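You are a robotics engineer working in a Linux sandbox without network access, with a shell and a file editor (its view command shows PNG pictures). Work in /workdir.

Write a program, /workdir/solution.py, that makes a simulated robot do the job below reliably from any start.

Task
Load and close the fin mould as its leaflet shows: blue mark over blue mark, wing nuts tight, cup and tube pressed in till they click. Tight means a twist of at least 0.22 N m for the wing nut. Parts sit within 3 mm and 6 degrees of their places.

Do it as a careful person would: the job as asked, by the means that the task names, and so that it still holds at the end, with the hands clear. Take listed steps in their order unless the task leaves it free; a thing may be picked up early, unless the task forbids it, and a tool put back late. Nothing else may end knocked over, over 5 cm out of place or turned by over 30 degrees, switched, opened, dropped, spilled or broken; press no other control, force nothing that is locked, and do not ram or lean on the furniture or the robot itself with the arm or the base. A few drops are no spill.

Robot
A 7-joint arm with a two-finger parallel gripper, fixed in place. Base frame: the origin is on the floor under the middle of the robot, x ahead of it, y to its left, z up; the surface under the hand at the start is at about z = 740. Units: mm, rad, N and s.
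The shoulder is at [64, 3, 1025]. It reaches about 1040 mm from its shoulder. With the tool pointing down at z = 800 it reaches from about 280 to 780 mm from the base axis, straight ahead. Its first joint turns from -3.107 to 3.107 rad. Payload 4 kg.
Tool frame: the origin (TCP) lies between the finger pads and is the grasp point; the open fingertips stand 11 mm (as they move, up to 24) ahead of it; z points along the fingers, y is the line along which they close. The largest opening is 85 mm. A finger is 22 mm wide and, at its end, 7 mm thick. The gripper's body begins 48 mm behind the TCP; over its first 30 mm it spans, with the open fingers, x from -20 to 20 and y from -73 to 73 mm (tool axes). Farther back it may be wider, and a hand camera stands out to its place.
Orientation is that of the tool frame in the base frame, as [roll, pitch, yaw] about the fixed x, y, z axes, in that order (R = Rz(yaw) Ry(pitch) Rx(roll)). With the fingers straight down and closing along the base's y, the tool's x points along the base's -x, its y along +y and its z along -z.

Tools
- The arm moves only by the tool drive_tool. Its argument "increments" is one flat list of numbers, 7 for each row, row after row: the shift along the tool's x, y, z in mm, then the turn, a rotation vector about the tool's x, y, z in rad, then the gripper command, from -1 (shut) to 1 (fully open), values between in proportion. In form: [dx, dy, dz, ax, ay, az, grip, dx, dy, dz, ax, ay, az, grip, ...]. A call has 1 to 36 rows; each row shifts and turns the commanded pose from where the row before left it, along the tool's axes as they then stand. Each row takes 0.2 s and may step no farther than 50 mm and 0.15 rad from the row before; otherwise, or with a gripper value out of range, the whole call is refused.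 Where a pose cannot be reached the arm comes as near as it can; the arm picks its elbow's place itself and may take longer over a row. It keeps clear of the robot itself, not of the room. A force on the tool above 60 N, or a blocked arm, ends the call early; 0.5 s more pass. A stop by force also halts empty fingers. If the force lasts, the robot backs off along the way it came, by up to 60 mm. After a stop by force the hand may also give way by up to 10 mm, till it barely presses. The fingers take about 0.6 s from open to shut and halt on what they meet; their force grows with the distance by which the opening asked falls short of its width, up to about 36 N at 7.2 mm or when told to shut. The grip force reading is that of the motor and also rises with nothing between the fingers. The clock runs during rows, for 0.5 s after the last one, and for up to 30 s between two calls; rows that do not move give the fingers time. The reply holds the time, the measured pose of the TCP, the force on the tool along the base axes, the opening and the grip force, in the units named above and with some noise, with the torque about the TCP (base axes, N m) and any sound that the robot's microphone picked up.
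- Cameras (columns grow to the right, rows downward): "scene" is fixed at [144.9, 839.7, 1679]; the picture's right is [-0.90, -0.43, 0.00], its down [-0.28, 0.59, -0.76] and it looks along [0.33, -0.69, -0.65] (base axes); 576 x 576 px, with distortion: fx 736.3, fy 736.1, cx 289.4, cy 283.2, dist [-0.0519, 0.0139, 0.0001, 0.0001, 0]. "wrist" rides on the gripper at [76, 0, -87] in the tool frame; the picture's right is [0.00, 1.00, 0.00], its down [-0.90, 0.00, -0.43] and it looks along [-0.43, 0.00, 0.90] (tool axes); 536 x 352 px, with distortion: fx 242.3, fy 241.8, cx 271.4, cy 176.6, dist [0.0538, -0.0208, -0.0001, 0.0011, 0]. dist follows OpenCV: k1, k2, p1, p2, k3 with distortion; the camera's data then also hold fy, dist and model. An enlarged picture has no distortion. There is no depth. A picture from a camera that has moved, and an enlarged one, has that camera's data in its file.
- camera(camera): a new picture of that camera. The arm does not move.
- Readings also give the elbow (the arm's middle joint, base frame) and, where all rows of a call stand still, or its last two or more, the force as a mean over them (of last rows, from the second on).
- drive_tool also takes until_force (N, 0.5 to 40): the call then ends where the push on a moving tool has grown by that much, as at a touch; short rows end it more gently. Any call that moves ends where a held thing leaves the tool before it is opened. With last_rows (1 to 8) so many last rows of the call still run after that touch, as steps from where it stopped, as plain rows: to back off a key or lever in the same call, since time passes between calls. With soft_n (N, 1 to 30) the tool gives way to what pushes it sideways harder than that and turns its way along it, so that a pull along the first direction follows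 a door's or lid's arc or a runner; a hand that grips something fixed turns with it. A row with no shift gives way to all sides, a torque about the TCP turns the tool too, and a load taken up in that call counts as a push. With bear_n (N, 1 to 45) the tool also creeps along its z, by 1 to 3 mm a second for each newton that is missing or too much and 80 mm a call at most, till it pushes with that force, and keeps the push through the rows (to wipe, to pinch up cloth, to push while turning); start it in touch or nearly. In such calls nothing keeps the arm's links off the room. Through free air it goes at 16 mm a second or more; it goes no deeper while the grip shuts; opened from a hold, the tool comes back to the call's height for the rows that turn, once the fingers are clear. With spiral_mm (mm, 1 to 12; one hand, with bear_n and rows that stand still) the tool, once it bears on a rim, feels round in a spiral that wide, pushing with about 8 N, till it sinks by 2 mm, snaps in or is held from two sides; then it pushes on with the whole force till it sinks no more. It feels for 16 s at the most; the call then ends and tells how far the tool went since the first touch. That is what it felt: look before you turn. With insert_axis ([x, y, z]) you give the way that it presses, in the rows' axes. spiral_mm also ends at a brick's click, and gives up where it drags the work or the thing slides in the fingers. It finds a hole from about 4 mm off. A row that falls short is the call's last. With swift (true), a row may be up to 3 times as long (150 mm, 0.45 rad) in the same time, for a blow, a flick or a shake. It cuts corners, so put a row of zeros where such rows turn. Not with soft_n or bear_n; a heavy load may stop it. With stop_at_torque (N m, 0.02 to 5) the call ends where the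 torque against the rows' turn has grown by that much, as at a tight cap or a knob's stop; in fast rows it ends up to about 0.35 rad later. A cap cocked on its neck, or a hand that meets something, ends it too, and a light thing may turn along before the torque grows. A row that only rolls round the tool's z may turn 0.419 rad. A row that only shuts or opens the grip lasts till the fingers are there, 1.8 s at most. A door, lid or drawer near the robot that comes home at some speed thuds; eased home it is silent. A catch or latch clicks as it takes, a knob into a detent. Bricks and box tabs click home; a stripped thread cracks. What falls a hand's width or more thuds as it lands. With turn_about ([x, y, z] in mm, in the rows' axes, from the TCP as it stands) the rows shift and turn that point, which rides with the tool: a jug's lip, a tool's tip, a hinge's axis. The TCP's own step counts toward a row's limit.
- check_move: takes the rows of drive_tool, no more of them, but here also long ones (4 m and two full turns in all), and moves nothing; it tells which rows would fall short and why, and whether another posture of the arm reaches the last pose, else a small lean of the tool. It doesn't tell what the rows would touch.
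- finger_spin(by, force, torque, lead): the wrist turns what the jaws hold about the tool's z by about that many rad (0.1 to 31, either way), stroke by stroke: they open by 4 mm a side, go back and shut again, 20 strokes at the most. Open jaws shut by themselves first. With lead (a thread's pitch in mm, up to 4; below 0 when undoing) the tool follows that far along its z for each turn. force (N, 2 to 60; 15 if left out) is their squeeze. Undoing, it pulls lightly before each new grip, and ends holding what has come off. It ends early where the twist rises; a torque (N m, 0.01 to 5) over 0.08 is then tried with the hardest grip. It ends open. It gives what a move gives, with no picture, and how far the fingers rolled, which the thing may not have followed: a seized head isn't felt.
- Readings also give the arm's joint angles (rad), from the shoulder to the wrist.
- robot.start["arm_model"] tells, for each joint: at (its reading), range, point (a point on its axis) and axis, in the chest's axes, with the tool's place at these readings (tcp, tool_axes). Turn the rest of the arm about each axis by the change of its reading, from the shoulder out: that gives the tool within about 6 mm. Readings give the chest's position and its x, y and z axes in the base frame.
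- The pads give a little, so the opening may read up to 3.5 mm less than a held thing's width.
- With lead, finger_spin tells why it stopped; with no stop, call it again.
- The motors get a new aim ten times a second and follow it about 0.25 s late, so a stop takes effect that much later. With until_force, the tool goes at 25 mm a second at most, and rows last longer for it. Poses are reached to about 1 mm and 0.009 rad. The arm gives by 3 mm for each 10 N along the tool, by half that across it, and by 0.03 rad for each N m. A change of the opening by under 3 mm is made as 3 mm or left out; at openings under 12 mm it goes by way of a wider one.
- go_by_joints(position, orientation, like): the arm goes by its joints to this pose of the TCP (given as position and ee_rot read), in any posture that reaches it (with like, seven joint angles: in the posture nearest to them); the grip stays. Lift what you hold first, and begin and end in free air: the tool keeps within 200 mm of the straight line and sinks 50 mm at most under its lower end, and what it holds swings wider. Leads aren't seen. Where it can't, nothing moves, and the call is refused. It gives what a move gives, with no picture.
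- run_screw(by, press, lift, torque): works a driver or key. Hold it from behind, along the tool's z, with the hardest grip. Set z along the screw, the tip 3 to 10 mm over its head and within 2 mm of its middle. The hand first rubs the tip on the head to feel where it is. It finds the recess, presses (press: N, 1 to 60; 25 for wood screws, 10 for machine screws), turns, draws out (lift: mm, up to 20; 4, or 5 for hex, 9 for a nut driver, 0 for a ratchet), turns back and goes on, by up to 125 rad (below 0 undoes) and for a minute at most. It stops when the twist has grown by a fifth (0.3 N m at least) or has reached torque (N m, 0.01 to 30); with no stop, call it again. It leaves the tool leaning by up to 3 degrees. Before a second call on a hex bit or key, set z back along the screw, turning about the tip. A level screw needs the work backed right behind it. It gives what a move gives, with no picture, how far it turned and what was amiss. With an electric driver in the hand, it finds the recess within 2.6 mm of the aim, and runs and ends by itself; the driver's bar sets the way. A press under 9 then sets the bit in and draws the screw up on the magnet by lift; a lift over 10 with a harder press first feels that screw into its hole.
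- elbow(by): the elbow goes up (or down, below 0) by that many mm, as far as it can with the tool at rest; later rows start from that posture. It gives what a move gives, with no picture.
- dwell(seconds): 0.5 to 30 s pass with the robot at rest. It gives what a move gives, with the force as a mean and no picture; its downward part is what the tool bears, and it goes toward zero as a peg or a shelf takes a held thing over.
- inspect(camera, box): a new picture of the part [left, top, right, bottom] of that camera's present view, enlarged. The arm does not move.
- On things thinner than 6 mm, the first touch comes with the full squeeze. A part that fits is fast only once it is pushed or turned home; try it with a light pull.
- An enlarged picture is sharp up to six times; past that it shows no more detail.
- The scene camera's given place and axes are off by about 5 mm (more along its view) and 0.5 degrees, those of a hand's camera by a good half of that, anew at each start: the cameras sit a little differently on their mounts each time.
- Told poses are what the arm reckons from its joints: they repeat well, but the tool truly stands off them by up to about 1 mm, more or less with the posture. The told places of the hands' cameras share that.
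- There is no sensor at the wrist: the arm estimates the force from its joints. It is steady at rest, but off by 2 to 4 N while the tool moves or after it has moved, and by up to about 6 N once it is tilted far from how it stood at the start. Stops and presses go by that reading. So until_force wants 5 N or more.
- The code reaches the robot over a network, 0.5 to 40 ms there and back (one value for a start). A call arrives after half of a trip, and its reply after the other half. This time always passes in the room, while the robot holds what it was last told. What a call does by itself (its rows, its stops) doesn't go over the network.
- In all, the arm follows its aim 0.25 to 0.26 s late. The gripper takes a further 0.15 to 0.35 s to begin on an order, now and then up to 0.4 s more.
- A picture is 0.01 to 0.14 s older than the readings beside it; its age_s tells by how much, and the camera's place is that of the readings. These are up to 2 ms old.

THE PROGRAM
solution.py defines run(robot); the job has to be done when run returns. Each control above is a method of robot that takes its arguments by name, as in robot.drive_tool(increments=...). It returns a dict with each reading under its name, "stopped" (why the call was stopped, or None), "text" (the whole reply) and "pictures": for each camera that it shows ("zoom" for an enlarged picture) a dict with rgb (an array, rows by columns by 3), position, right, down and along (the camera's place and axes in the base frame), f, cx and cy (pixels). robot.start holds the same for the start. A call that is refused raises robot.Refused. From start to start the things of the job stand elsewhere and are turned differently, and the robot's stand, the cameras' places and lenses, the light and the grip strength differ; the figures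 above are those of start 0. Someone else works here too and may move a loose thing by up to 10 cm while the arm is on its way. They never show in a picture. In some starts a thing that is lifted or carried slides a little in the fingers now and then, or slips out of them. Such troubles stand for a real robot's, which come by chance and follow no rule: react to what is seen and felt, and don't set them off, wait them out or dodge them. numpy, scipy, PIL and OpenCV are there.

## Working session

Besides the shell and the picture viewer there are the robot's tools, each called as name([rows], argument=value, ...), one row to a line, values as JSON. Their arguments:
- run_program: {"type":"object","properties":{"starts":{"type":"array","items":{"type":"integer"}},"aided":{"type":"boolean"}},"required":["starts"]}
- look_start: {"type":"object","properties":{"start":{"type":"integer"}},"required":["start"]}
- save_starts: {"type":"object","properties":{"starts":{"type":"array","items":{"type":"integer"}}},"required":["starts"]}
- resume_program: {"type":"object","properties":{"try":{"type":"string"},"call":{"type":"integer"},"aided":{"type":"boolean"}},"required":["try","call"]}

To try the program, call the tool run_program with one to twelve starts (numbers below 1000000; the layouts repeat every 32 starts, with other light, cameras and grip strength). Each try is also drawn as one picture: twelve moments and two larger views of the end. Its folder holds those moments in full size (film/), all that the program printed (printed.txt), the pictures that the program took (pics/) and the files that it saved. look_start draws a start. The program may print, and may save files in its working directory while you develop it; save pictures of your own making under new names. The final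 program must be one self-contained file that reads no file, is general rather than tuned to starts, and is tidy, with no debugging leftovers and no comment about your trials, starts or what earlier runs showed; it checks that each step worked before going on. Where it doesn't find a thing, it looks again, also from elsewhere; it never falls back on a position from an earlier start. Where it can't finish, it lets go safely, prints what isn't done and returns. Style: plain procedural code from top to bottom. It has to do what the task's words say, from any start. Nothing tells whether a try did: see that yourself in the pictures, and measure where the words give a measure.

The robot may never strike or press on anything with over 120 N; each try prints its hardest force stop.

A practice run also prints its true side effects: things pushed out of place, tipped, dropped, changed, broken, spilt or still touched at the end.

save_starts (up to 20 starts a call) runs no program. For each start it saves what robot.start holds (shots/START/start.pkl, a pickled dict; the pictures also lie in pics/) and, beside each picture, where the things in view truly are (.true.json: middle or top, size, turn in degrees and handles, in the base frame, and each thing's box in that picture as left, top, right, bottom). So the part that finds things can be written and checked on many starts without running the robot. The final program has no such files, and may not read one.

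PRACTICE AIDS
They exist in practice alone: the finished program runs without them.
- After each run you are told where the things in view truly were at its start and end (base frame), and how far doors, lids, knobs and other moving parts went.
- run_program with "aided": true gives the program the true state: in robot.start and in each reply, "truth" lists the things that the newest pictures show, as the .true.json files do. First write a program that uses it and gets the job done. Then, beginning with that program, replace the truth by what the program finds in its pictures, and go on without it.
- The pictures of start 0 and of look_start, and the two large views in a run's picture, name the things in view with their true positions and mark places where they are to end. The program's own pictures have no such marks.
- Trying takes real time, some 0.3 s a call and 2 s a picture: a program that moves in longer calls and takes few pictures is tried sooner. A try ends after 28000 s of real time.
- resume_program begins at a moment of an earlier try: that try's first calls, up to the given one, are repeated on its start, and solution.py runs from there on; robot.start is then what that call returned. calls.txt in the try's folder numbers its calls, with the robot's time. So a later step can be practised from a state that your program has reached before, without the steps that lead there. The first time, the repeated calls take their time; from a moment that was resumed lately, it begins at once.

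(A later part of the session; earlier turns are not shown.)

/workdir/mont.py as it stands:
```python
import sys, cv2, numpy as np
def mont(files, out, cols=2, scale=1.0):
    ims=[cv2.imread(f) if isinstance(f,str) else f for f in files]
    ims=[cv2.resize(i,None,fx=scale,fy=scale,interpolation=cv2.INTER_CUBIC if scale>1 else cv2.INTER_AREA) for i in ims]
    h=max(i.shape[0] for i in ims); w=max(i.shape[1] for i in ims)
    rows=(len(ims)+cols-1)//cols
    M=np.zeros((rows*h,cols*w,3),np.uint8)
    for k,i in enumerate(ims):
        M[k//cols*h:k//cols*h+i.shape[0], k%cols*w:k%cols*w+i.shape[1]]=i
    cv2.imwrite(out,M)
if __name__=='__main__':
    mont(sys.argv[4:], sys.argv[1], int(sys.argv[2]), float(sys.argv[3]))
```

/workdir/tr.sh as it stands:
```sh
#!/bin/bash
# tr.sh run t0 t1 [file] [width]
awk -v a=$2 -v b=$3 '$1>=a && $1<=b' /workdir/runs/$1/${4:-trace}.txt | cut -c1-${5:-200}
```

View /workdir/v/a.png

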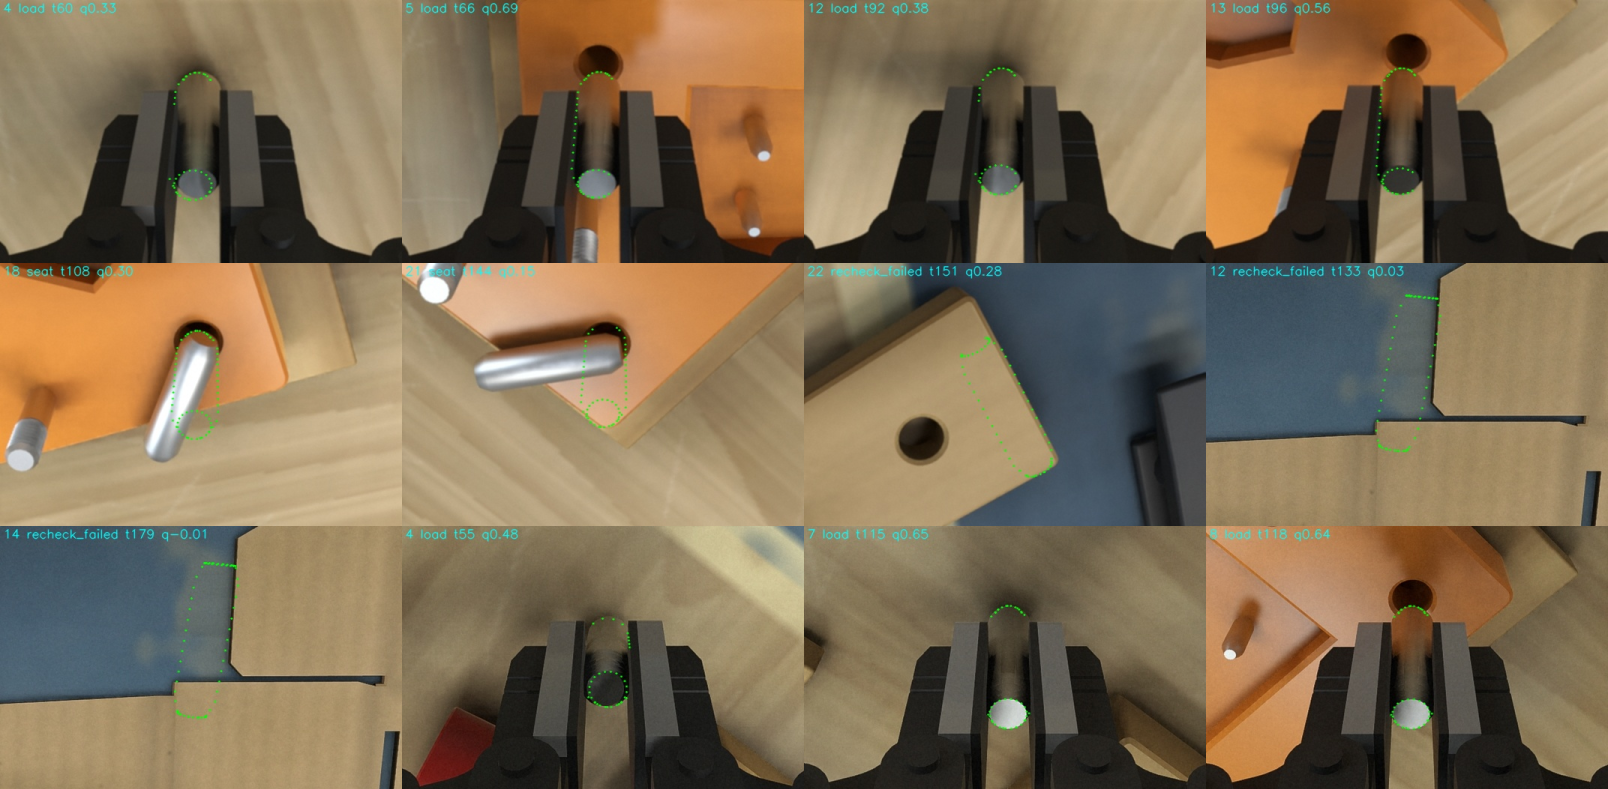

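```bash
cd /workdir && ./tr.sh 014_start4 660 700 trace 200; echo; ./tr.sh 014_start6 70 150 trace 200 | grep -v plan_move; echo ...;  ./tr.sh 014_start6 300 470 trace 200 | grep -v -E "plan_move|take"; grep -h "measure_load" runs/014_start{0,1,14,18}/trace.txt | cut -c1-120
```

```text
 663.6   measure_load() -> None [-0.77 -0.46 52.1 ] z[-0.  0. -1.] x[ 1.  0. -0.] w12.5 q0.44 n38 #73
 663.6 take(tube[654.9,-146.6,750.0 h-4 t0.0],way(c0.12 w13 o27 pick[654.9,-146.6,802.6 h56 t0.0] place[446.6,143.6,836.6 h101 t0.0]),..) -> None [654.3,-146.7,802.1 h56 t0.3] F[0.6, 1.0, 0.9] Tz-0.07
 669.8 measure_load() -> None [-2.7  -0.69 57.46] z[-0.  0. -1.] x[ 1.  0. -0.] w12.5 q0.56 n41 #74
 669.8 fit_mould(..) -> True [469.4,96.3,740.0 h101 t0.0] q0.56 n104 #75
 671.7 measure_load() -> None [-2.56 -0.8  57.47] z[-0.  0. -1.] x[ 1.  0. -0.] w12.5 q0.58 n42 #76
 671.7 fit_mould(..) -> True [469.1,96.2,740.0 h101 t0.0] q0.56 n106 #77
 677.0   lower(11.84,6) -> True [446.2,147.6,844.3 h102 t0.3] F[0.1, -0.3, 1.8] Tz-0.02 w12.5 q[-0.2  0.7  1.3]
 677.9   lower(3.54,11) -> False [446.3,147.6,844.3 h102 t0.4] F[-1.4, -1.2, 10.0] Tz-0.02 w12.5 q[-0.2  0.7  1.3]
 677.9 sink(tube,False) -> True left 2.8
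 682.4   fit_mould(..) -> True [469.7,95.1,740.0 h101 t0.0] q0.72 n193 #78
 682.4 find_in_seat(tube) -> [446.8,143.5,786.3 h101 t0.4] dz 2.3 q0.71 n69 #79
 692.3   lower(23.72,38,2) -> True [452.6,144.1,866.1 h75 t1.3] F[1.5, 0.5, 3.2] Tz-0.05 w0.0 q[-0.1  0.8  0.9]
 693.4 press(tube,[446.8,143.5,786.3 h101 t0.4],38) -> None [445.9,143.5,885.1 h75 t0.2] F[0.9, -0.3, 0.5] Tz-0.01 w0.0 q[-0.1  0.8  0.9]
 694.4   fit_mould(..) -> True [470.0,96.0,740.0 h101 t0.0] q0.67 n146 #80
 694.4 find_in_seat(tube) -> None q0.17 n73 #81
 694.4 >> At the tube: the tube is not in its seat

  72.6   lower(19.29,6) -> False [475.6,154.5,799.4 h-76 t0.0] F[-2.8, 2.5, 3.3] Tz0.07 w10.1 q[ 0.7  0.8 -1.1]
  72.6 sink(dowel,False) -> True left -0.5
  76.9   fit_mould(..) -> True [553.7,94.9,740.0 h-16 t0.0] q0.76 n233 #7
  76.9 find_in_seat(dowel) -> [476.9,154.1,758.6 h-16 t0.4] dz 0.6 q0.71 n43 #8
  76.9 >> The dowel is in place.
  81.1   recheck(dowel[545.3,-86.2,740.0 h-49 t0.0],..,6) -> None q0.65 n65 #9
  84.2   lower(37.05,7,5) -> False [545.5,-84.6,780.7 h-49 t0.3] F[-1.5, 2.1, 2.6] Tz-0.15 w24.1 q[ 0.6  0.8 -0.2]
  89.2   measure_load() -> None [-0.03 -0.3  41.32] z[-0. -0. -1.] x[ 1.  0. -0.] w10.1 q0.49 n42 #10
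  89.2 take(dowel[545.3,-86.2,740.0 h86 t0.0],way(c0.13 w10 o24 pick[545.3,-86.2,781.6 h-49 t0.0] place[650.1,105.0,799.6 h-61 t0.0]),..) -> None [545.7,-85.4,781.3 h-48 t0.1] F[-1.0, 1.1, 2.4] Tz-0.0
  93.6 measure_load() -> None [10.27 -0.33 35.92] z[-0.19 -0.   -0.98] x[ 0.98  0.   -0.19] w10.1 q0.60 n43 #11
  93.6 fit_mould(..) -> True [553.4,95.4,740.0 h-16 t0.0] q0.72 n170 #12
  95.2 measure_load() -> None [-0.81 -0.57 42.28] z[-0.01  0.   -1.  ] x[ 1.    0.   -0.01] w10.1 q0.60 n44 #13
  95.2 fit_mould(..) -> True [553.3,95.3,740.0 h-16 t0.0] q0.66 n220 #14
  97.5 measure_load() -> None [-2.94 -0.79 46.74] z[-0.05 -0.   -1.  ] x[ 1.    0.01 -0.05] w10.1 q0.63 n50 #15
  97.5 fit_mould(..) -> True [553.6,95.5,740.0 h-16 t0.0] q0.72 n178 #16
 104.7   lower(19.14,6) -> True [651.5,100.7,815.4 h-61 t2.5] F[-2.0, 1.9, 0.7] Tz0.15 w10.1 q[ 0.6  1.2 -0.8]
 106.1   lower(11.54,11) -> True [652.1,100.6,815.3 h-61 t2.5] F[-0.7, 1.1, 0.6] Tz0.19 w10.1 q[ 0.6  1.2 -0.8]
 106.1 sink(dowel,False) -> True left 10.7
 109.7   fit_mould(..) -> True [553.3,95.5,740.0 h-16 t0.0] q0.70 n218 #17
 109.7 find_in_seat(dowel) -> None q0.25 n66 #18
 109.7 >> At the dowel: the dowel is not in its seat
 135.4   fit_mould(..) -> True [553.8,95.0,740.0 h-16 t0.0] q0.00 n0 #19
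 135.4 survey() -> None top[517.0,345.2,740.0 h-168 t0.0] core[528.5,-172.6,740.0 h-133 t0.0] cup[739.3,-341.3,756.7 h-76 t89.9] tube[740.8,-223.4,750.0 h-21 t0.0] nut[629.5,-338.4,740.0 h-93 t0.0] nu
...
 303.2 fit_mould(..) -> True [553.9,95.3,740.0 h-15 t0.0] q0.70 n142 #57
 305.3 measure_load() -> None [-0.12 -0.41 48.77] z[-0. -0. -1.] x[-1.  0.  0.] w17.8 q0.78 n137 #58
 311.8   lower(30.03,6) -> False [553.7,96.0,823.1 h164 t0.1] F[-1.6, 0.8, -0.9] Tz0.35 w17.8 q[-0.4  0.9  2.4]
 311.8 sink(top,False) -> True left 0.3
 316.7 find_in_seat(top) -> [553.9,95.3,773.6 h-16 t0.3] dz -0.4 q0.70 n284 #59
 316.7 >> The top is in place.
 323.2   recheck(nut[629.5,-338.4,740.0 h-93 t0.0],..,6) -> None q0.67 n151 #60
 327.2   lower(35.19,7,5) -> False [629.1,-337.4,768.6 h-92 t0.2] F[-0.4, 2.1, 1.2] Tz0.06 w29.7 q[ 0.6  1.2 -0.8]
 331.9   measure_load() -> None [ 0.14 -1.07 28.7 ] z[ 0.  0. -1.] x[1.   0.01 0.  ] w15.0 q0.60 n112 #61
 340.7 measure_load() -> None [-6.82 -0.27 33.66] z[ 0.19  0.01 -0.98] x[0.98 0.01 0.19] w15.0 q0.53 n115 #62
 340.7 fit_mould(..) -> True [554.1,95.7,740.0 h-15 t0.0] q0.57 n105 #63
 340.7 >> At the nut: the nut has turned in the fingers
 349.4   measure_load() -> None [-6.23 -0.83 35.07] z[ 0.18  0.   -0.98] x[0.98 0.   0.18] w15.0 q0.53 n116 #64
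 353.1   lower(12,6) -> False [628.5,-337.4,772.6 h-92 t10.4] F[-2.4, 1.8, 2.7] Tz0.13 w15.0 q[ 0.7  1.  -0.8]
 355.5 put_down([629.8,-337.4,740.0 h-92 t0.0]) -> None 
 383.0   fit_mould(..) -> True [553.7,95.3,740.0 h-16 t0.0] q0.00 n0 #65
 383.0 survey() -> None cup[740.7,-340.8,754.5 h87 t89.9] tube[741.0,-221.5,750.0 h-21 t0.0] nut[629.3,-343.1,740.0 h89 t0.0] nut[801.1,-19.8,740.0 h1 t0.0] block[738.8,-203.1,740.0 h-83 t0.0] leaflet
 389.5   recheck(nut[629.3,-343.1,740.0 h89 t0.0],..,6) -> None q0.68 n152 #66
 393.3   lower(34.79,7,5) -> False [628.9,-343.3,768.7 h87 t0.2] F[-2.6, 0.4, 2.5] Tz-0.1 w28.7 q[0.  1.1 2.1]
 398.1   measure_load() -> None [-0.15  0.43 29.09] z[ 0.   -0.01 -1.  ] x[ 1. -0.  0.] w15.0 q0.63 n110 #67
 404.5 measure_load() -> None [-0.39  0.2  29.07] z[ 0.   -0.01 -1.  ] x[ 1.   -0.01  0.  ] w15.0 q0.58 n108 #68
 404.5 fit_mould(..) -> True [554.1,95.1,740.0 h-16 t0.0] q0.51 n98 #69
 406.5 measure_load() -> None [-0.66  0.1  29.04] z[ 0.   -0.01 -1.  ] x[ 1.   -0.01  0.  ] w15.0 q0.54 n108 #70
 406.5 fit_mould(..) -> False [554.1,95.1,740.0 h-16 t0.0] q0.46 n100 #71
 406.5 >> At the nut: the mould is not where it was
 413.2   measure_load() -> None [-0.38  0.47 29.07] z[ 0.   -0.01 -1.  ] x[ 1.   -0.01  0.  ] w15.0 q0.55 n111 #72
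 415.7   lower(12,6) -> False [628.8,-342.9,769.0 h87 t0.4] F[-0.6, 3.1, 4.8] Tz-0.14 w15.0 q[0.  1.2 2.1]
 418.1 put_down([629.0,-343.5,740.0 h87 t0.0]) -> None 
 442.5   fit_mould(..) -> True [553.9,95.5,740.0 h-16 t0.0] q0.00 n0 #73
 442.5 survey() -> None cup[740.1,-341.2,755.8 h125 t89.1] tube[741.5,-223.2,750.0 h-22 t0.0] nut[629.5,-342.6,740.0 h86 t0.0] nut[801.2,-19.6,740.0 h1 t0.0] block[739.0,-203.2,740.0 h-83 t0.0] leafle
 448.8   recheck(nut[629.5,-342.6,740.0 h86 t0.0],..,6) -> None q0.69 n155 #74
 453.7   lower(35.09,7,5) -> False [628.8,-342.8,768.8 h87 t0.1] F[-0.3, 1.0, 3.7] Tz-0.16 w29.7 q[0.  1.1 2.1]
 458.5   measure_load() -> None [-0.49  0.62 29.79] z[-0. -0. -1.] x[ 1.    0.01 -0.  ] w15.0 q0.68 n112 #75
 464.9 measure_load() -> None [-0.74  0.33 29.76] z[-0. -0. -1.] x[ 1.  0. -0.] w15.0 q0.51 n106 #76
 464.9 fit_mould(..) -> False [553.9,95.5,740.0 h-16 t0.0] q0.47 n101 #77
 464.9 >> At the nut: the mould is not where it was
  60.5   measure_load() -> None [ 0.78  0.32 42.21] z[ 0. -0. -1.] x[ 1. -0.  0.] w9.9 q0.59 n40 #4
  65.5 measure_load() -> None [ 0.78  0.76 42.21] z[ 0. -0. -1.] x[ 1. -0.  0.] w9.9 q0.56 n45 #5
  85.3   measure_load() -> None [-0.39  0.67 40.71] z[-0. -0. -1.] x[ 1.    0.01 -0.  ] w9.9 q0.52 n43 #10
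  88.6 measure_load() -> None [11.65  0.79 35.16] z[-0.23 -0.   -0.97] x[ 0.97  0.01 -0.23] w9.9 q0.56 n45 #11
  90.4 measure_load() -> None [-0.38  0.71 40.55] z[ 0. -0. -1.] x[1.   0.01 0.  ] w9.9 q0.63 n44 #13
  93.0 measure_load() -> None [-0.07  0.84 40.58] z[ 0. -0. -1.] x[1.   0.01 0.  ] w9.9 q0.55 n50 #15
 116.8   measure_load() -> None [-11.02   0.58  34.02] z[ 0.26  0.   -0.97] x[0.97 0.   0.26] w13.9 q0.63 n68 #20
 122.6 measure_load() -> None [-10.82   0.83  34.04] z[ 0.26  0.   -0.97] x[0.97 0.   0.26] w13.9 q0.67 n69 #21
 144.7   measure_load() -> None [ 0.19  0.67 34.1 ] z[-0.  0. -1.] x[ 1.  0. -0.] w13.9 q0.73 n63 #26
 149.4 measure_load() -> None [ 0.76  0.92 34.15] z[-0.  0. -1.] x[ 1.  0. -0.] w13.9 q0.71 n68 #27
 173.2   measure_load() -> None [-27.78  -0.01  30.21] z[-0.  0. -1.] x[ 1.  0. -0.] w55.7 q0.82 n81 #32
 220.4   measure_load() -> None [-28.17   0.71  30.53] z[-0.01  0.   -1.  ] x[ 1.   -0.01 -0.01] w55.7 q0.84 n90 #35
 224.7 measure_load() -> None [-28.2    1.33  30.44] z[-0.01  0.   -1.  ] x[ 1.   -0.01 -0.01] w55.7 q0.81 n91 #36
 244.4   measure_load() -> None [-2.22  0.06 48.35] z[ 0.01  0.01 -1.  ] x[ 1.   -0.    0.01] w18.0 q0.84 n149 #41
 249.3 measure_load() -> None [-2.19  0.48 48.4 ] z[ 0.01  0.   -1.  ] x[ 1.   -0.    0.01] w18.0 q0.76 n153 #43
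 275.4   measure_load() -> None [-5.83  0.5  29.24] z[ 0.38  0.   -0.92] x[ 0. -1. -0.] w41.5 q0.53 n148 #46
 280.9   measure_load() -> None [-5.65  0.48 29.25] z[ 0.38  0.   -0.92] x[ 0. -1. -0.] w41.5 q0.49 n147 #47
 298.4   measure_load() -> None [-0.43  0.53 28.99] z[ 0.    0.01 -1.  ] x[1. 0. 0.] w15.1 q0.62 n110 #49
 303.9 measure_load() -> None [-0.41 -0.05 28.99] z[ 0.    0.01 -1.  ] x[1.   0.01 0.  ] w15.1 q0.46 n113 #50
 305.2 measure_load() -> None [-0.37 -0.1  28.99] z[ 0.    0.01 -1.  ] x[1.   0.01 0.  ] w15.1 q0.47 n113 #52
 499.5   measure_load() -> None [ 0.26  0.81 28.9 ] z[-0. -0. -1.] x[ 1.  0. -0.] w15.1 q0.66 n115 #61
 504.4 measure_load() -> None [ 0.64 -0.21 28.93] z[-0. -0. -1.] x[ 1.    0.01 -0.  ] w15.1 q0.43 n112 #62
 700.0   measure_load() -> None [-26.94   0.69  12.2 ] z[1. 0. 0.] x[-0.  0.  1.] w31.6 q0.82 n95 #70
 703.5   measure_load() -> None [-26.99   0.78  12.2 ] z[ 1. -0.  0.] x[-0.  0.  1.] w31.6 q0.84 n95 #71
 727.2   measure_load() -> None [19.02 -0.48 35.2 ] z[-0.71  0.01 -0.71] x[ 0.71 -0.   -0.71] w31.9 q0.77 n113 #74
 738.9 measure_load() -> None [18.52 -0.62 35.15] z[-0.71  0.   -0.71] x[ 0.71  0.   -0.71] w31.9 q0.77 n115 #75
 741.5 measure_load() -> None [18.56 -0.59 35.14] z[-0.71  0.   -0.71] x[ 0.71  0.01 -0.71] w31.9 q0.78 n115 #77
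 830.6   measure_load() -> None [-5.46  0.54 52.24] z[ 0.13 -0.   -0.99] x[0.99 0.   0.13] w12.8 q0.60 n41 #85
 835.9 measure_load() -> None [-5.31  0.51 52.25] z[ 0.13 -0.   -0.99] x[0.99 0.   0.13] w12.8 q0.47 n40 #86
  54.8   measure_load() -> None [ 0.91 -0.14 42.09] z[-0.01 -0.01 -1.  ] x[ 1.   -0.   -0.01] w10.1 q0.55 n42 #4
  59.5 measure_load() -> None [ 0.73  0.11 42.07] z[-0.01 -0.01 -1.  ] x[ 1.   -0.   -0.01] w10.1 q0.66 n41 #5
  80.1   measure_load() -> None [-0.18 -0.29 41.5 ] z[-0.01  0.   -1.  ] x[ 1.    0.   -0.01] w10.1 q0.46 n42 #10
  83.6 measure_load() -> None [ 9.15 -0.3  37.11] z[-0.19  0.01 -0.98] x[ 0.98  0.   -0.19] w10.1 q0.64 n43 #11
  85.1 measure_load() -> None [ 0.39 -0.53 40.36] z[ 0.  0. -1.] x[1. 0. 0.] w10.1 q0.60 n42 #13
  87.5 measure_load() -> None [ 0.36 -0.43 40.35] z[ 0.  0. -1.] x[1. 0. 0.] w10.1 q0.55 n43 #15
 107.8   measure_load() -> None [-0.02 -0.46 34.49] z[-0.    0.01 -1.  ] x[ 1.  0. -0.] w13.7 q0.71 n64 #20
 112.2 measure_load() -> None [ 0.08 -0.2  34.49] z[-0.    0.01 -1.  ] x[ 1.  0. -0.] w13.7 q0.73 n59 #21
 134.6   measure_load() -> None [-0.41 -0.61 34.58] z[-0.    0.01 -1.  ] x[ 1. -0. -0.] w13.7 q0.75 n62 #26
 138.8 measure_load() -> None [ 0.26 -0.59 34.63] z[ 0.    0.01 -1.  ] x[ 1. -0.  0.] w13.7 q0.78 n62 #27
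 159.4   measure_load() -> None [26.76 -1.52 29.57] z[-0.  0. -1.] x[-1.    0.02  0.  ] w55.6 q0.75 n89 #32
 165.0 measure_load() -> None [26.15 -1.95 29.41] z[-0.  0. -1.] x[-1.    0.03  0.  ] w55.6 q0.76 n87 #33
 166.2 measure_load() -> None [25.92 -1.76 29.29] z[-0.01  0.   -1.  ] x[-1.    0.03  0.01] w55.6 q0.78 n87 #35
 182.3   measure_load() -> None [ 1.88 -0.61 48.71] z[ 0.  0. -1.] x[-1.  0. -0.] w18.1 q0.82 n137 #40
 223.3   measure_load() -> None [ 1.66 -0.92 49.02] z[ 0.    0.01 -1.  ] x[-1. -0. -0.] w18.1 q0.82 n146 #43
 229.2 measure_load() -> None [ 1.24 -0.99 48.99] z[ 0.  0. -1.] x[-1. -0. -0.] w18.1 q0.68 n139 #45
 252.6   measure_load() -> None [ 0.5  -0.57 29.48] z[-0.  0. -1.] x[ 1. -0. -0.] w15.1 q0.58 n113 #48
 257.4 measure_load() -> None [ 0.54  0.38 29.49] z[-0.  0. -1.] x[ 1.  0. -0.] w15.1 q0.53 n111 #49
  70.9   measure_load() -> None [ 0.56 -0.15 41.79] z[-0.   -0.01 -1.  ] x[ 1. -0. -0.] w10.0 q0.57 n40 #4
  77.4 measure_load() -> None [ 1.   -0.49 42.94] z[-0.01 -0.   -1.  ] x[ 1.   -0.   -0.01] w10.0 q0.58 n43 #5
  79.4 measure_load() -> None [ 0.76 -0.53 42.92] z[-0.01 -0.   -1.  ] x[ 1.   -0.   -0.01] w10.0 q0.56 n42 #7
 104.9   measure_load() -> None [ 0.08 -0.61 46.5 ] z[ 0.    0.01 -1.  ] x[1. 0. 0.] w10.0 q0.40 n45 #12
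 107.9 measure_load() -> None [-0.04 -1.03 46.5 ] z[ 0.    0.01 -1.  ] x[1. 0. 0.] w10.0 q0.56 n50 #13
 125.1   measure_load() -> None [-0.03 -0.59 34.3 ] z[-0.  0. -1.] x[ 1. -0. -0.] w14.0 q0.78 n70 #18
 131.7 measure_load() -> None [ 0.47 -0.39 34.34] z[-0.  0. -1.] x[ 1. -0. -0.] w14.0 q0.82 n65 #19
 132.9 measure_load() -> None [ 0.97 -0.23 34.37] z[ 0.  0. -1.] x[ 1. -0.  0.] w14.0 q0.82 n64 #21
 152.9   measure_load() -> None [ 9.5  -0.57 34.46] z[-0.12  0.   -0.99] x[ 0.99  0.   -0.12] w13.6 q0.79 n65 #26
 158.4 measure_load() -> None [10.42  0.12 35.58] z[-0.13  0.01 -0.99] x[ 0.99  0.   -0.13] w13.6 q0.77 n68 #27
 181.0   measure_load() -> None [38.42 -1.67 23.  ] z[-0.26  0.01 -0.97] x[-0.97  0.02  0.26] w54.8 q0.71 n103 #32
 187.2 measure_load() -> None [39.17 -0.56 23.19] z[-0.26  0.   -0.97] x[-0.97  0.    0.26] w54.8 q0.76 n103 #33
 207.0   measure_load() -> None [-2.73 -0.1  48.36] z[ 0. -0. -1.] x[1. 0. 0.] w18.0 q0.83 n133 #38
 215.1 measure_load() -> None [-4.69 -0.21 49.04] z[-0. -0. -1.] x[ 1. -0. -0.] w18.0 q0.77 n133 #40
 216.3 measure_load() -> None [-5.1  -0.29 49.04] z[-0. -0. -1.] x[ 1. -0. -0.] w18.0 q0.75 n129 #41
 237.6   measure_load() -> None [-0.22 -0.44 29.3 ] z[ 0. -0. -1.] x[ 1. -0.  0.] w15.2 q0.65 n114 #44
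 243.7 measure_load() -> None [-0.39  0.64 29.29] z[ 0. -0. -1.] x[ 1. -0.  0.] w15.2 q0.47 n113 #45
 431.7   measure_load() -> None [-0.24 -0.19 29.11] z[ 0. -0. -1.] x[ 1. -0.  0.] w15.2 q0.59 n113 #52
 436.3 measure_load() -> None [-0.43  0.87 29.09] z[ 0. -0. -1.] x[ 1.   -0.01  0.  ] w15.2 q0.45 n115 #53
 652.5   measure_load() -> None [19.24  0.27 35.11] z[-0.71 -0.01 -0.71] x[ 0.71  0.01 -0.71] w32.0 q0.71 n104 #61
 664.3 measure_load() -> None [19.07  0.48 35.09] z[-0.75 -0.01 -0.66] x[ 0.66  0.01 -0.75] w32.0 q0.78 n106 #62
 667.2 measure_load() -> None [19.02  0.61 35.08] z[-0.75 -0.01 -0.66] x[ 0.66  0.01 -0.75] w32.0 q0.80 n106 #64
 675.1 measure_load() -> None [18.92  0.77 35.07] z[-0.75 -0.01 -0.66] x[ 0.66  0.01 -0.75] w32.0 q0.79 n111 #66
 719.4   measure_load() -> None [ 0.06 -0.01 52.7 ] z[ 0.01 -0.   -1.  ] x[1.   0.   0.01] w12.4 q0.62 n38 #73
 723.6 measure_load() -> None [ 0.08  0.24 52.7 ] z[ 0.01  0.   -1.  ] x[1.   0.   0.01] w12.4 q0.52 n36 #74
 731.5 measure_load() -> None [-0.06  0.37 52.69] z[ 0.01  0.   -1.  ] x[1.   0.   0.01] w12.4 q0.51 n36 #76
  66.8   measure_load() -> None [-0.64  0.41 41.71] z[ 0.  0. -1.] x[1.   0.01 0.  ] w10.1 q0.58 n43 #4
  72.4 measure_load() -> None [-0.7   0.05 41.7 ] z[ 0.  0. -1.] x[1.   0.01 0.  ] w10.1 q0.61 n40 #5
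  94.8   measure_load() -> None [-3.58 -0.79 46.11] z[ 0.12  0.   -0.99] x[ 0.99 -0.    0.12] w10.1 q0.47 n45 #10
  99.6 measure_load() -> None [-3.34 -0.97 46.12] z[ 0.12  0.01 -0.99] x[0.99 0.   0.12] w10.1 q0.60 n50 #11
 118.1   measure_load() -> None [-0.35 -0.35 34.19] z[-0.  0. -1.] x[ 1.  0. -0.] w13.7 q0.77 n62 #16
 123.7 measure_load() -> None [ 1.87 -0.73 33.39] z[-0.02  0.   -1.  ] x[ 1.    0.   -0.02] w13.7 q0.83 n61 #17
 124.8 measure_load() -> None [ 1.59 -0.83 33.36] z[-0.02  0.   -1.  ] x[ 1.    0.   -0.02] w13.7 q0.83 n61 #19
 141.5   measure_load() -> None [-0.13 -0.67 34.08] z[-0.    0.01 -1.  ] x[ 1.  0. -0.] w13.9 q0.76 n63 #24
 145.5 measure_load() -> None [-0.04 -0.75 34.09] z[-0.    0.01 -1.  ] x[ 1.  0. -0.] w13.9 q0.81 n64 #25
 163.3   measure_load() -> None [-28.11  -0.46  30.21] z[-0.  0. -1.] x[ 1.    0.01 -0.  ] w55.7 q0.82 n86 #30
 168.8 measure_load() -> None [-28.34  -0.26  30.12] z[-0.  0. -1.] x[ 1.    0.01 -0.  ] w55.7 q0.81 n88 #31
 176.9 measure_load() -> None [-29.28  -0.41  28.78] z[ 0.07  0.01 -1.  ] x[1.   0.01 0.07] w55.7 q0.79 n79 #33
 178.2 measure_load() -> None [-29.13  -0.59  28.8 ] z[ 0.06  0.01 -1.  ] x[1.   0.01 0.06] w55.7 q0.81 n78 #35
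 200.5   measure_load() -> None [-2.86 -0.89 48.85] z[ 0. -0. -1.] x[ 1. -0.  0.] w18.0 q0.79 n134 #40
 208.6 measure_load() -> None [-3.71 -0.82 48.85] z[ 0. -0. -1.] x[ 1.   -0.    0.01] w18.0 q0.74 n133 #42
 230.3   measure_load() -> None [ 0.6  -0.73 28.6 ] z[-0. -0. -1.] x[-1.   -0.01  0.  ] w15.1 q0.68 n115 #45
 235.4 measure_load() -> None [ 0.71  0.07 28.61] z[-0. -0. -1.] x[-1.   -0.02  0.  ] w15.1 q0.53 n105 #46
 416.1   measure_load() -> None [-4.07 -0.69 30.16] z[ 0.26  0.   -0.97] x[ 0.01 -1.   -0.  ] w41.3 q0.47 n139 #53
 420.9   measure_load() -> None [-3.79 -1.01 30.18] z[ 0.26  0.   -0.97] x[ 0.01 -1.   -0.  ] w41.3 q0.42 n142 #54
 434.5   measure_load() -> None [ 0.22 -0.42 29.43] z[-0. -0. -1.] x[-1. -0.  0.] w16.1 q0.33 n119 #56
 440.7   measure_load FAILED q0.31 n118 #57
 446.9   measure_load() -> None [ 0.23 -0.54 29.42] z[-0. -0. -1.] x[-1. -0.  0.] w16.1 q0.35 n119 #58
 496.1   measure_load() -> None [ 0.31 -0.63 28.71] z[ 0.01 -0.   -1.  ] x[ 1.   -0.01  0.01] w15.1 q0.60 n111 #61
 502.1 measure_load() -> None [-2.14  0.01 36.82] z[-0.05  0.   -1.  ] x[ 1.    0.   -0.05] w15.1 q0.49 n112 #62
 504.2 measure_load() -> None [-2.29  0.14 36.81] z[-0.05  0.   -1.  ] x[ 1.    0.01 -0.05] w15.1 q0.50 n111 #64
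 530.1 measure_load() -> None [-2.37  0.27 36.81] z[-0.05  0.   -1.  ] x[ 1.    0.01 -0.05] w15.1 q0.51 n113 #66
 555.9 measure_load() -> None [-2.33  0.28 36.81] z[-0.05  0.   -1.  ] x[ 1.    0.01 -0.05] w15.1 q0.49 n111 #68
 590.6   measure_load() -> None [-2.42 -0.52 36.8 ] z[-0.05  0.   -1.  ] x[ 1.    0.02 -0.05] w15.1 q0.33 n111 #70
 639.8   measure_load() -> None [-0.17 -0.52 29.01] z[ 0. -0. -1.] x[ 1.   -0.01  0.  ] w15.1 q0.60 n109 #75
 646.2 measure_load() -> None [-2.7   0.08 36.78] z[-0.04 -0.01 -1.  ] x[ 1.    0.   -0.04] w15.1 q0.50 n112 #76
 648.1 measure_load() -> None [-2.86  0.33 36.77] z[-0.04 -0.01 -1.  ] x[ 1.    0.01 -0.04] w15.1 q0.54 n114 #78
 877.7   measure_load() -> None [ 0.06 19.05 11.72] z[-0.   -1.    0.01] x[ 1.   -0.    0.01] w40.1 q0.73 n76 #86
 881.9   measure_load() -> None [ 0.02 19.01 11.73] z[ 0.   -1.    0.01] x[1.   0.   0.01] w40.1 q0.73 n77 #87
 903.8   measure_load() -> None [-17.74   0.35  35.35] z[ 0.7  -0.   -0.71] x[0.71 0.   0.7 ] w31.9 q0.72 n114 #90
 910.0 measure_load() -> None [-17.87  -0.07  35.35] z[ 0.7  -0.01 -0.71] x[ 0.71 -0.    0.7 ] w31.9 q0.79 n114 #91
 912.7 measure_load() -> None [-18.17  -0.47  35.34] z[ 0.7  -0.01 -0.71] x[ 0.71 -0.01  0.7 ] w31.9 q0.82 n115 #93
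 919.4 measure_load() -> None [-18.23  -0.61  35.34] z[ 0.7  -0.01 -0.71] x[ 0.71 -0.01  0.7 ] w31.9 q0.85 n115 #95
 981.8   measure_load() -> None [-5.55  0.03 52.43] z[ 0.14 -0.01 -0.99] x[ 0.99 -0.    0.14] w12.7 q0.46 n37 #102
 986.0 measure_load() -> None [-5.39 -0.11 52.45] z[ 0.14 -0.01 -0.99] x[ 0.99 -0.    0.14] w12.7 q0.37 n35 #103
 994.0 measure_load() -> None [-5.27 -0.34 52.45] z[ 0.14 -0.01 -0.99] x[ 0.99 -0.    0.14] w12.7 q0.38 n35 #105
```

```bash
cd /workdir && ./tr.sh 014_start1 252 470 trace 180 | grep -v -E "plan_move|take|fit_mould"; ./tr.sh 014_start1 380 425 detail 170 | head -50; ./tr.sh 014_start0 735 780 trace 220;  ./tr.sh 014_start0 750 780 detail 200
```

```text
 252.6   measure_load() -> None [ 0.5  -0.57 29.48] z[-0.  0. -1.] x[ 1. -0. -0.] w15.1 q0.58 n113 #48
 257.4 measure_load() -> None [ 0.54  0.38 29.49] z[-0.  0. -1.] x[ 1.  0. -0.] w15.1 q0.53 n111 #49
 263.1   lower(8,6,2) -> True [731.4,87.2,828.7 h115 t0.1] F[-1.3, 0.1, 0.9] Tz-0.04 w15.1 q[-0.3  1.3  1.8]
 274.2 start_thread(nut) -> True [731.5,86.6,827.7 h-124 t0.4] F[-1.6, -4.1, -1.2] Tz-0.04 w15.1 q[ 0.5  1.3 -2.1]
 278.9 find_in_seat(nut) -> [731.7,87.7,799.3 h-123 t0.1] dz 7.3 q0.64 n150 #52
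 417.1   !! stopped in row 8: the torque grew by the amount asked; the commanded pose is now the measured one [731.9,87.7,823.0 h62 t0.1] F[-3.1, -2.5, -1.5] Tz0.25 w16.0 q[-0.7  1
 420.5   twist_felt() -> 0.70 [731.8,87.6,823.1 h56 t0.1] F[-3.5, -2.5, -0.9] Tz0.7 w16.8 q[-0.7  1.4  0.6]
 425.7   !! out of reach, approached as far as the arm can: row 1 [731.4,88.0,852.4 h55 t0.1] F[-1.2, 0.7, -1.1] Tz-0.02 w55.6 q[-0.2  1.4  0.8]
 425.7 tighten(nut,[731.7,87.7,799.3 h-123 t0.1]) -> True [731.4,88.0,852.4 h55 t0.1] F[-1.2, 0.7, -1.1] Tz-0.02 w55.6 q[-0.2  1.4  0.8]
 427.4 find_in_seat(nut) -> [732.0,88.4,795.0 h-93 t0.2] dz 3.0 q0.63 n157 #54
 439.9   !! out of reach, approached as far as the arm can: row 1 [731.7,88.1,855.0 h87 t0.2] F[-1.8, 0.1, -2.2] Tz-0.05 w56.7 q[-0.2  1.4  1.3]
 439.9 tighten(nut,[732.0,88.4,795.0 h-93 t0.2]) -> False [731.7,88.1,855.0 h87 t0.2] F[-1.8, 0.1, -2.2] Tz-0.05 w56.7 q[-0.2  1.4  1.3]
 441.7 find_in_seat(nut) -> [731.9,88.4,794.0 h-110 t0.2] dz 2.0 q0.39 n147 #56
 448.4   !! stopped in row 3: the torque grew by the amount asked; the commanded pose is now the measured one [732.4,87.6,824.6 h54 t0.6] F[-0.1, -1.7, -1.9] Tz-0.25 w16.0 q[-0.   
 452.8   twist_felt() -> 0.76 [731.9,87.6,824.4 h47 t0.4] F[-2.0, -1.2, -1.3] Tz0.76 w16.8 q[-0.   1.3  0.7]
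 456.1   !! out of reach, approached as far as the arm can: row 1 [732.0,88.3,854.6 h45 t0.4] F[-2.4, -0.3, -0.4] Tz-0.2 w56.1 q[-0.   1.4  0.7]
 456.1 tighten(nut,[731.9,88.4,794.0 h-110 t0.2]) -> True [732.0,88.3,854.6 h45 t0.4] F[-2.4, -0.3, -0.4] Tz-0.2 w56.1 q[-0.   1.4  0.7]
 457.7 find_in_seat(nut) -> [732.2,88.9,794.3 h-100 t0.2] dz 2.3 q0.47 n156 #58
 457.7 >> At the nut: the nut does not go home
 380.9 tighten/jaws [731.1,88.3,824.7 h107 t0.1] F[-1.2, -0.6, -2.1] Tz-0.07 w15.1 q[-0.8  1.4  1.5] g24.5 
 384.2 tighten [732.2,85.1,823.9 h-71 t0.2] F[-1.5, -4.0, -1.9] Tz-0.05 w15.1 q[ 0.7  1.4 -1.1] g24.4 
 385.8 tighten/jaws [732.1,88.1,823.8 h-71 t0.2] F[-2.1, -0.8, -2.9] Tz-0.03 w56.1 q[ 0.7  1.4 -1.1] g0.0 
 389.2 tighten [731.7,88.6,822.5 h109 t0.3] F[-0.4, -1.5, -1.5] Tz-0.15 w56.1 q[-0.8  1.4  1.5] g0.0 
 390.1 tighten/settle/glide [731.9,87.1,824.8 h109 t0.1] F[-0.4, -0.9, 0.2] Tz-0.13 w56.1 q[-0.8  1.4  1.5] g0.1 
 391.0 tighten/settle/glide [731.4,87.4,824.6 h109 t0.1] F[-1.1, -0.8, -0.1] Tz-0.07 w56.1 q[-0.8  1.4  1.5] g0.1 
 392.3 tighten/jaws [731.4,87.4,824.3 h109 t0.1] F[-0.8, -0.7, 0.0] Tz-0.06 w15.1 q[-0.8  1.4  1.5] g24.4 
 395.6 tighten [731.9,86.2,823.6 h-69 t0.6] F[2.0, -1.7, 0.0] Tz-0.08 w15.1 q[ 0.7  1.4 -1.1] g24.8 
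 397.4 tighten/jaws [731.6,88.3,822.8 h-69 t0.4] F[-0.2, -0.7, -0.5] Tz-0.12 w56.5 q[ 0.7  1.4 -1.1] g0.1 
 400.7 tighten [731.6,88.0,822.8 h111 t0.4] F[-2.5, -0.1, -1.3] Tz-0.13 w56.5 q[-0.8  1.4  1.5] g0.0 
 401.6 tighten/settle/glide [731.2,88.1,823.2 h111 t0.2] F[-1.5, 0.5, -1.7] Tz-0.12 w56.5 q[-0.8  1.4  1.5] g0.1 
 403.3 tighten/jaws [731.2,88.1,823.3 h111 t0.2] F[-1.4, 0.7, -1.5] Tz-0.1 w15.1 q[-0.8  1.4  1.5] g24.9 
 406.9 tighten [732.2,85.4,822.7 h-67 t0.1] F[-0.9, -4.0, -0.8] Tz-0.06 w15.1 q[ 0.7  1.4 -1.1] g24.9 
 408.6 tighten/jaws [731.4,87.8,822.5 h-67 t0.1] F[-2.6, 0.5, -2.1] Tz-0.06 w56.1 q[ 0.7  1.4 -1.1] g0.1 
 411.9 tighten [731.6,87.2,821.9 h113 t0.1] F[0.6, -1.7, -2.6] Tz0.02 w56.1 q[-0.9  1.4  1.5] g0.1 
 412.9 tighten/settle/glide [731.4,87.9,823.0 h112 t0.1] F[0.5, -2.0, -2.3] Tz0.03 w56.1 q[-0.9  1.4  1.5] g0.1 
 414.9 tighten/jaws [731.4,88.1,822.7 h112 t0.3] F[-2.6, -2.8, -3.3] Tz0.0 w15.1 q[-0.9  1.4  1.5] g24.8 
 417.1 tighten [731.9,87.7,823.0 h62 t0.1] F[-3.1, -2.5, -1.5] Tz0.25 w16.0 q[-0.7  1.4  0.7] g24.6 stopped in row 8: the torque grew by the amount asked; the c
 418.2 tighten/twist_felt [731.8,87.6,823.0 h60 t0.1] F[-3.3, -2.5, -1.3] Tz0.41 w16.4 q[-0.7  1.4  0.7] g24.8 
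 419.4 tighten/twist_felt [731.7,87.6,823.0 h58 t0.1] F[-3.5, -2.7, 0.0] Tz0.59 w16.4 q[-0.7  1.4  0.6] g25.0 
 420.5 tighten/twist_felt [731.8,87.6,823.1 h56 t0.1] F[-3.5, -2.5, -0.9] Tz0.7 w16.8 q[-0.7  1.4  0.6] g25.1 
 422.6 tighten/jaws [731.9,87.3,821.7 h55 t0.1] F[-1.2, 0.4, -1.1] Tz-0.05 w55.6 q[-0.7  1.4  0.6] g0.1 
 423.9 tighten/glide [731.4,88.3,852.9 h55 t0.1] F[-2.2, -0.1, -2.6] Tz-0.08 w55.6 q[-0.7  1.4  0.6] g0.1 
 738.9 measure_load() -> None [18.52 -0.62 35.15] z[-0.71  0.   -0.71] x[ 0.71  0.   -0.71] w31.9 q0.77 n115 #75
 738.9 fit_mould(..) -> True [557.3,42.2,740.0 h-8 t0.0] q0.65 n174 #76
 741.5 measure_load() -> None [18.56 -0.59 35.14] z[-0.71  0.   -0.71] x[ 0.71  0.01 -0.71] w31.9 q0.78 n115 #77
 741.5 fit_mould(..) -> True [556.9,42.4,740.0 h-8 t0.0] q0.67 n171 #78
 747.3   lower(12.02,6) -> True [496.2,46.5,823.6 h156 t45.0] F[-1.6, -1.6, 0.0] Tz0.16 w31.9 q[ 1.4 -0.6  1.2]
 747.3 sink(cup,False) -> True left 1.6
 755.3   fit_mould(..) -> True [556.9,41.9,740.0 h-8 t0.0] q0.72 n193 #79
 755.3 find_in_seat(cup) -> [506.3,41.0,786.3 h-7 t0.3] dz 2.3 q0.87 n123 #80
 763.9   lower(20,8) -> False [506.7,41.2,835.7 h-15 t0.0] F[-0.4, 0.0, -1.3] Tz-0.01 w46.1 q[ 1.5 -1.4 -2.5]
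 767.8     !! heard: snap [507.4,41.7,829.7 h-14 t0.4] F[-2.0, 3.6, 23.9] Tz0.42 w31.3 q[ 1.5 -1.4 -2.5] CLICK
 767.8   lower(16.69,38,2) -> False [507.4,41.7,829.7 h-14 t0.4] F[-2.0, 3.6, 23.9] Tz0.42 w31.3 q[ 1.5 -1.4 -2.5] CLICK
 772.2 press(cup,[506.3,41.0,786.3 h-7 t0.3],38) -> None [504.8,40.8,856.0 h-16 t0.8] F[-0.8, -0.2, 0.9] Tz-0.04 w46.1 q[ 1.6 -1.5 -2.5] CLICK
 774.7   !! out of reach, approached as far as the arm can: row 7 (row 7: joint 6, 7 at its end (1 is at the shoulder); short by 6.0 mm and 0.122 rad) [507.8,23.9,886.5 h-58 t0.1] F[-0.8, -0.1, -1.9] Tz0.0 w85.3 q[ 2.1 -
 775.5   !! out of reach, approached as far as the arm can: row 1 [507.9,24.1,886.7 h-58 t0.1] F[-1.0, -0.1, -1.9] Tz0.0 w85.3 q[ 2.1 -2.  -3.1] CLICK
 776.3   !! out of reach, approached as far as the arm can: row 1 (row 1: joint 6, 7 at its end (1 is at the shoulder); short by 4.0 mm and 0.087 rad) [506.9,23.6,886.6 h-58 t0.0] F[-0.6, 0.6, -2.5] Tz0.05 w85.3 q[ 2.1 -
 776.3 >> At the cup: the arm fell short of a pose
 778.2 !! out of reach, approached as far as the arm can: row 2 (row 2: joint 6, 7 at its end (1 is at the shoulder); short by 10.0 mm and 0.0 rad) [505.1,22.0,930.5 h-58 t0.5] F[0.4, -0.4, -0.4] Tz-0.01 w85.3 q[ 2.1 -2.
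 755.3 find_in_seat/travel [512.3,62.8,898.3 h75 t0.2] F[-0.5, 0.0, 0.6] Tz-0.04 w85.3 q[ 1.3 -1.3 -1.2] g0.0 
 756.7 press/jaws [512.3,62.8,898.3 h75 t0.2] F[-0.6, 0.2, 0.5] Tz-0.03 w46.1 q[ 1.3 -1.3 -1.2] g0.1 
 760.1 press/travel [506.2,40.9,860.5 h-15 t0.0] F[0.9, 0.4, 0.8] Tz0.04 w46.1 q[ 1.6 -1.5 -2.5] g0.1 
 761.0 press/settle/glide [507.1,41.4,856.3 h-15 t0.0] F[1.2, 1.0, -0.7] Tz0.05 w46.1 q[ 1.6 -1.5 -2.5] g0.1 
 762.0 press/settle/glide [506.4,41.1,855.7 h-15 t0.0] F[0.2, 1.9, -0.1] Tz0.02 w46.1 q[ 1.6 -1.5 -2.5] g0.2 
 763.9 press/lower/glide [506.7,41.2,835.7 h-15 t0.0] F[-0.4, 0.0, -1.3] Tz-0.01 w46.1 q[ 1.5 -1.4 -2.5] g0.1 
 765.5 press/jaws [506.7,41.5,835.0 h-15 t0.0] F[-0.2, -0.3, -1.0] Tz-0.04 w31.3 q[ 1.5 -1.4 -2.5] g35.6 
 767.8 press/lower/glide [507.4,41.7,829.7 h-14 t0.4] F[-2.0, 3.6, 23.9] Tz0.42 w31.3 q[ 1.5 -1.4 -2.5] CLICK g36.0 
 769.2 press/glide [507.3,41.7,829.6 h-14 t0.3] F[2.0, 3.7, 11.3] Tz0.62 w31.3 q[ 1.5 -1.4 -2.5] CLICK g35.7 
 770.9 press/jaws [507.3,41.7,829.7 h-14 t0.3] F[0.2, 2.1, 1.6] Tz0.15 w46.1 q[ 1.5 -1.4 -2.5] CLICK g0.1 
 772.2 press/glide [504.8,40.8,856.0 h-16 t0.8] F[-0.8, -0.2, 0.9] Tz-0.04 w46.1 q[ 1.6 -1.5 -2.5] CLICK g0.1 
 774.7 find_in_seat/travel [507.8,23.9,886.5 h-58 t0.1] F[-0.8, -0.1, -1.9] Tz0.0 w85.3 q[ 2.1 -2.  -3.1] CLICK g0.2 
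 775.5 find_in_seat/travel [507.9,24.1,886.7 h-58 t0.1] F[-1.0, -0.1, -1.9] Tz0.0 w85.3 q[ 2.1 -2.  -3.1] CLICK g0.1 
 776.3 find_in_seat/travel [506.9,23.6,886.6 h-58 t0.0] F[-0.6, 0.6, -2.5] Tz0.05 w85.3 q[ 2.1 -2.  -3.1] CLICK g0.1 
 777.2 clear_hand/glide [507.0,23.6,886.7 h-58 t0.0] F[-0.8, 0.6, -2.5] Tz0.05 w85.3 q[ 2.1 -2.  -3.1] CLICK g0.0 
 778.2 unwind/glide [505.1,22.0,930.5 h-58 t0.5] F[0.4, -0.4, -0.4] Tz-0.01 w85.3 q[ 2.1 -2.1 -3.1] CLICK g0.1 
```

```bash
cd /workdir/runs; python3 ../mont.py ../v/a.png 4 0.75 014_start6/o062* 014_start6/o069* 014_start6/o071* 014_start6/o077* 014_start18/o056* 014_start18/o057* 014_start18/o062* 014_start4/o074* $(ls 014_start1/o05*seat* | head -4)
```

```text
(no output)
```

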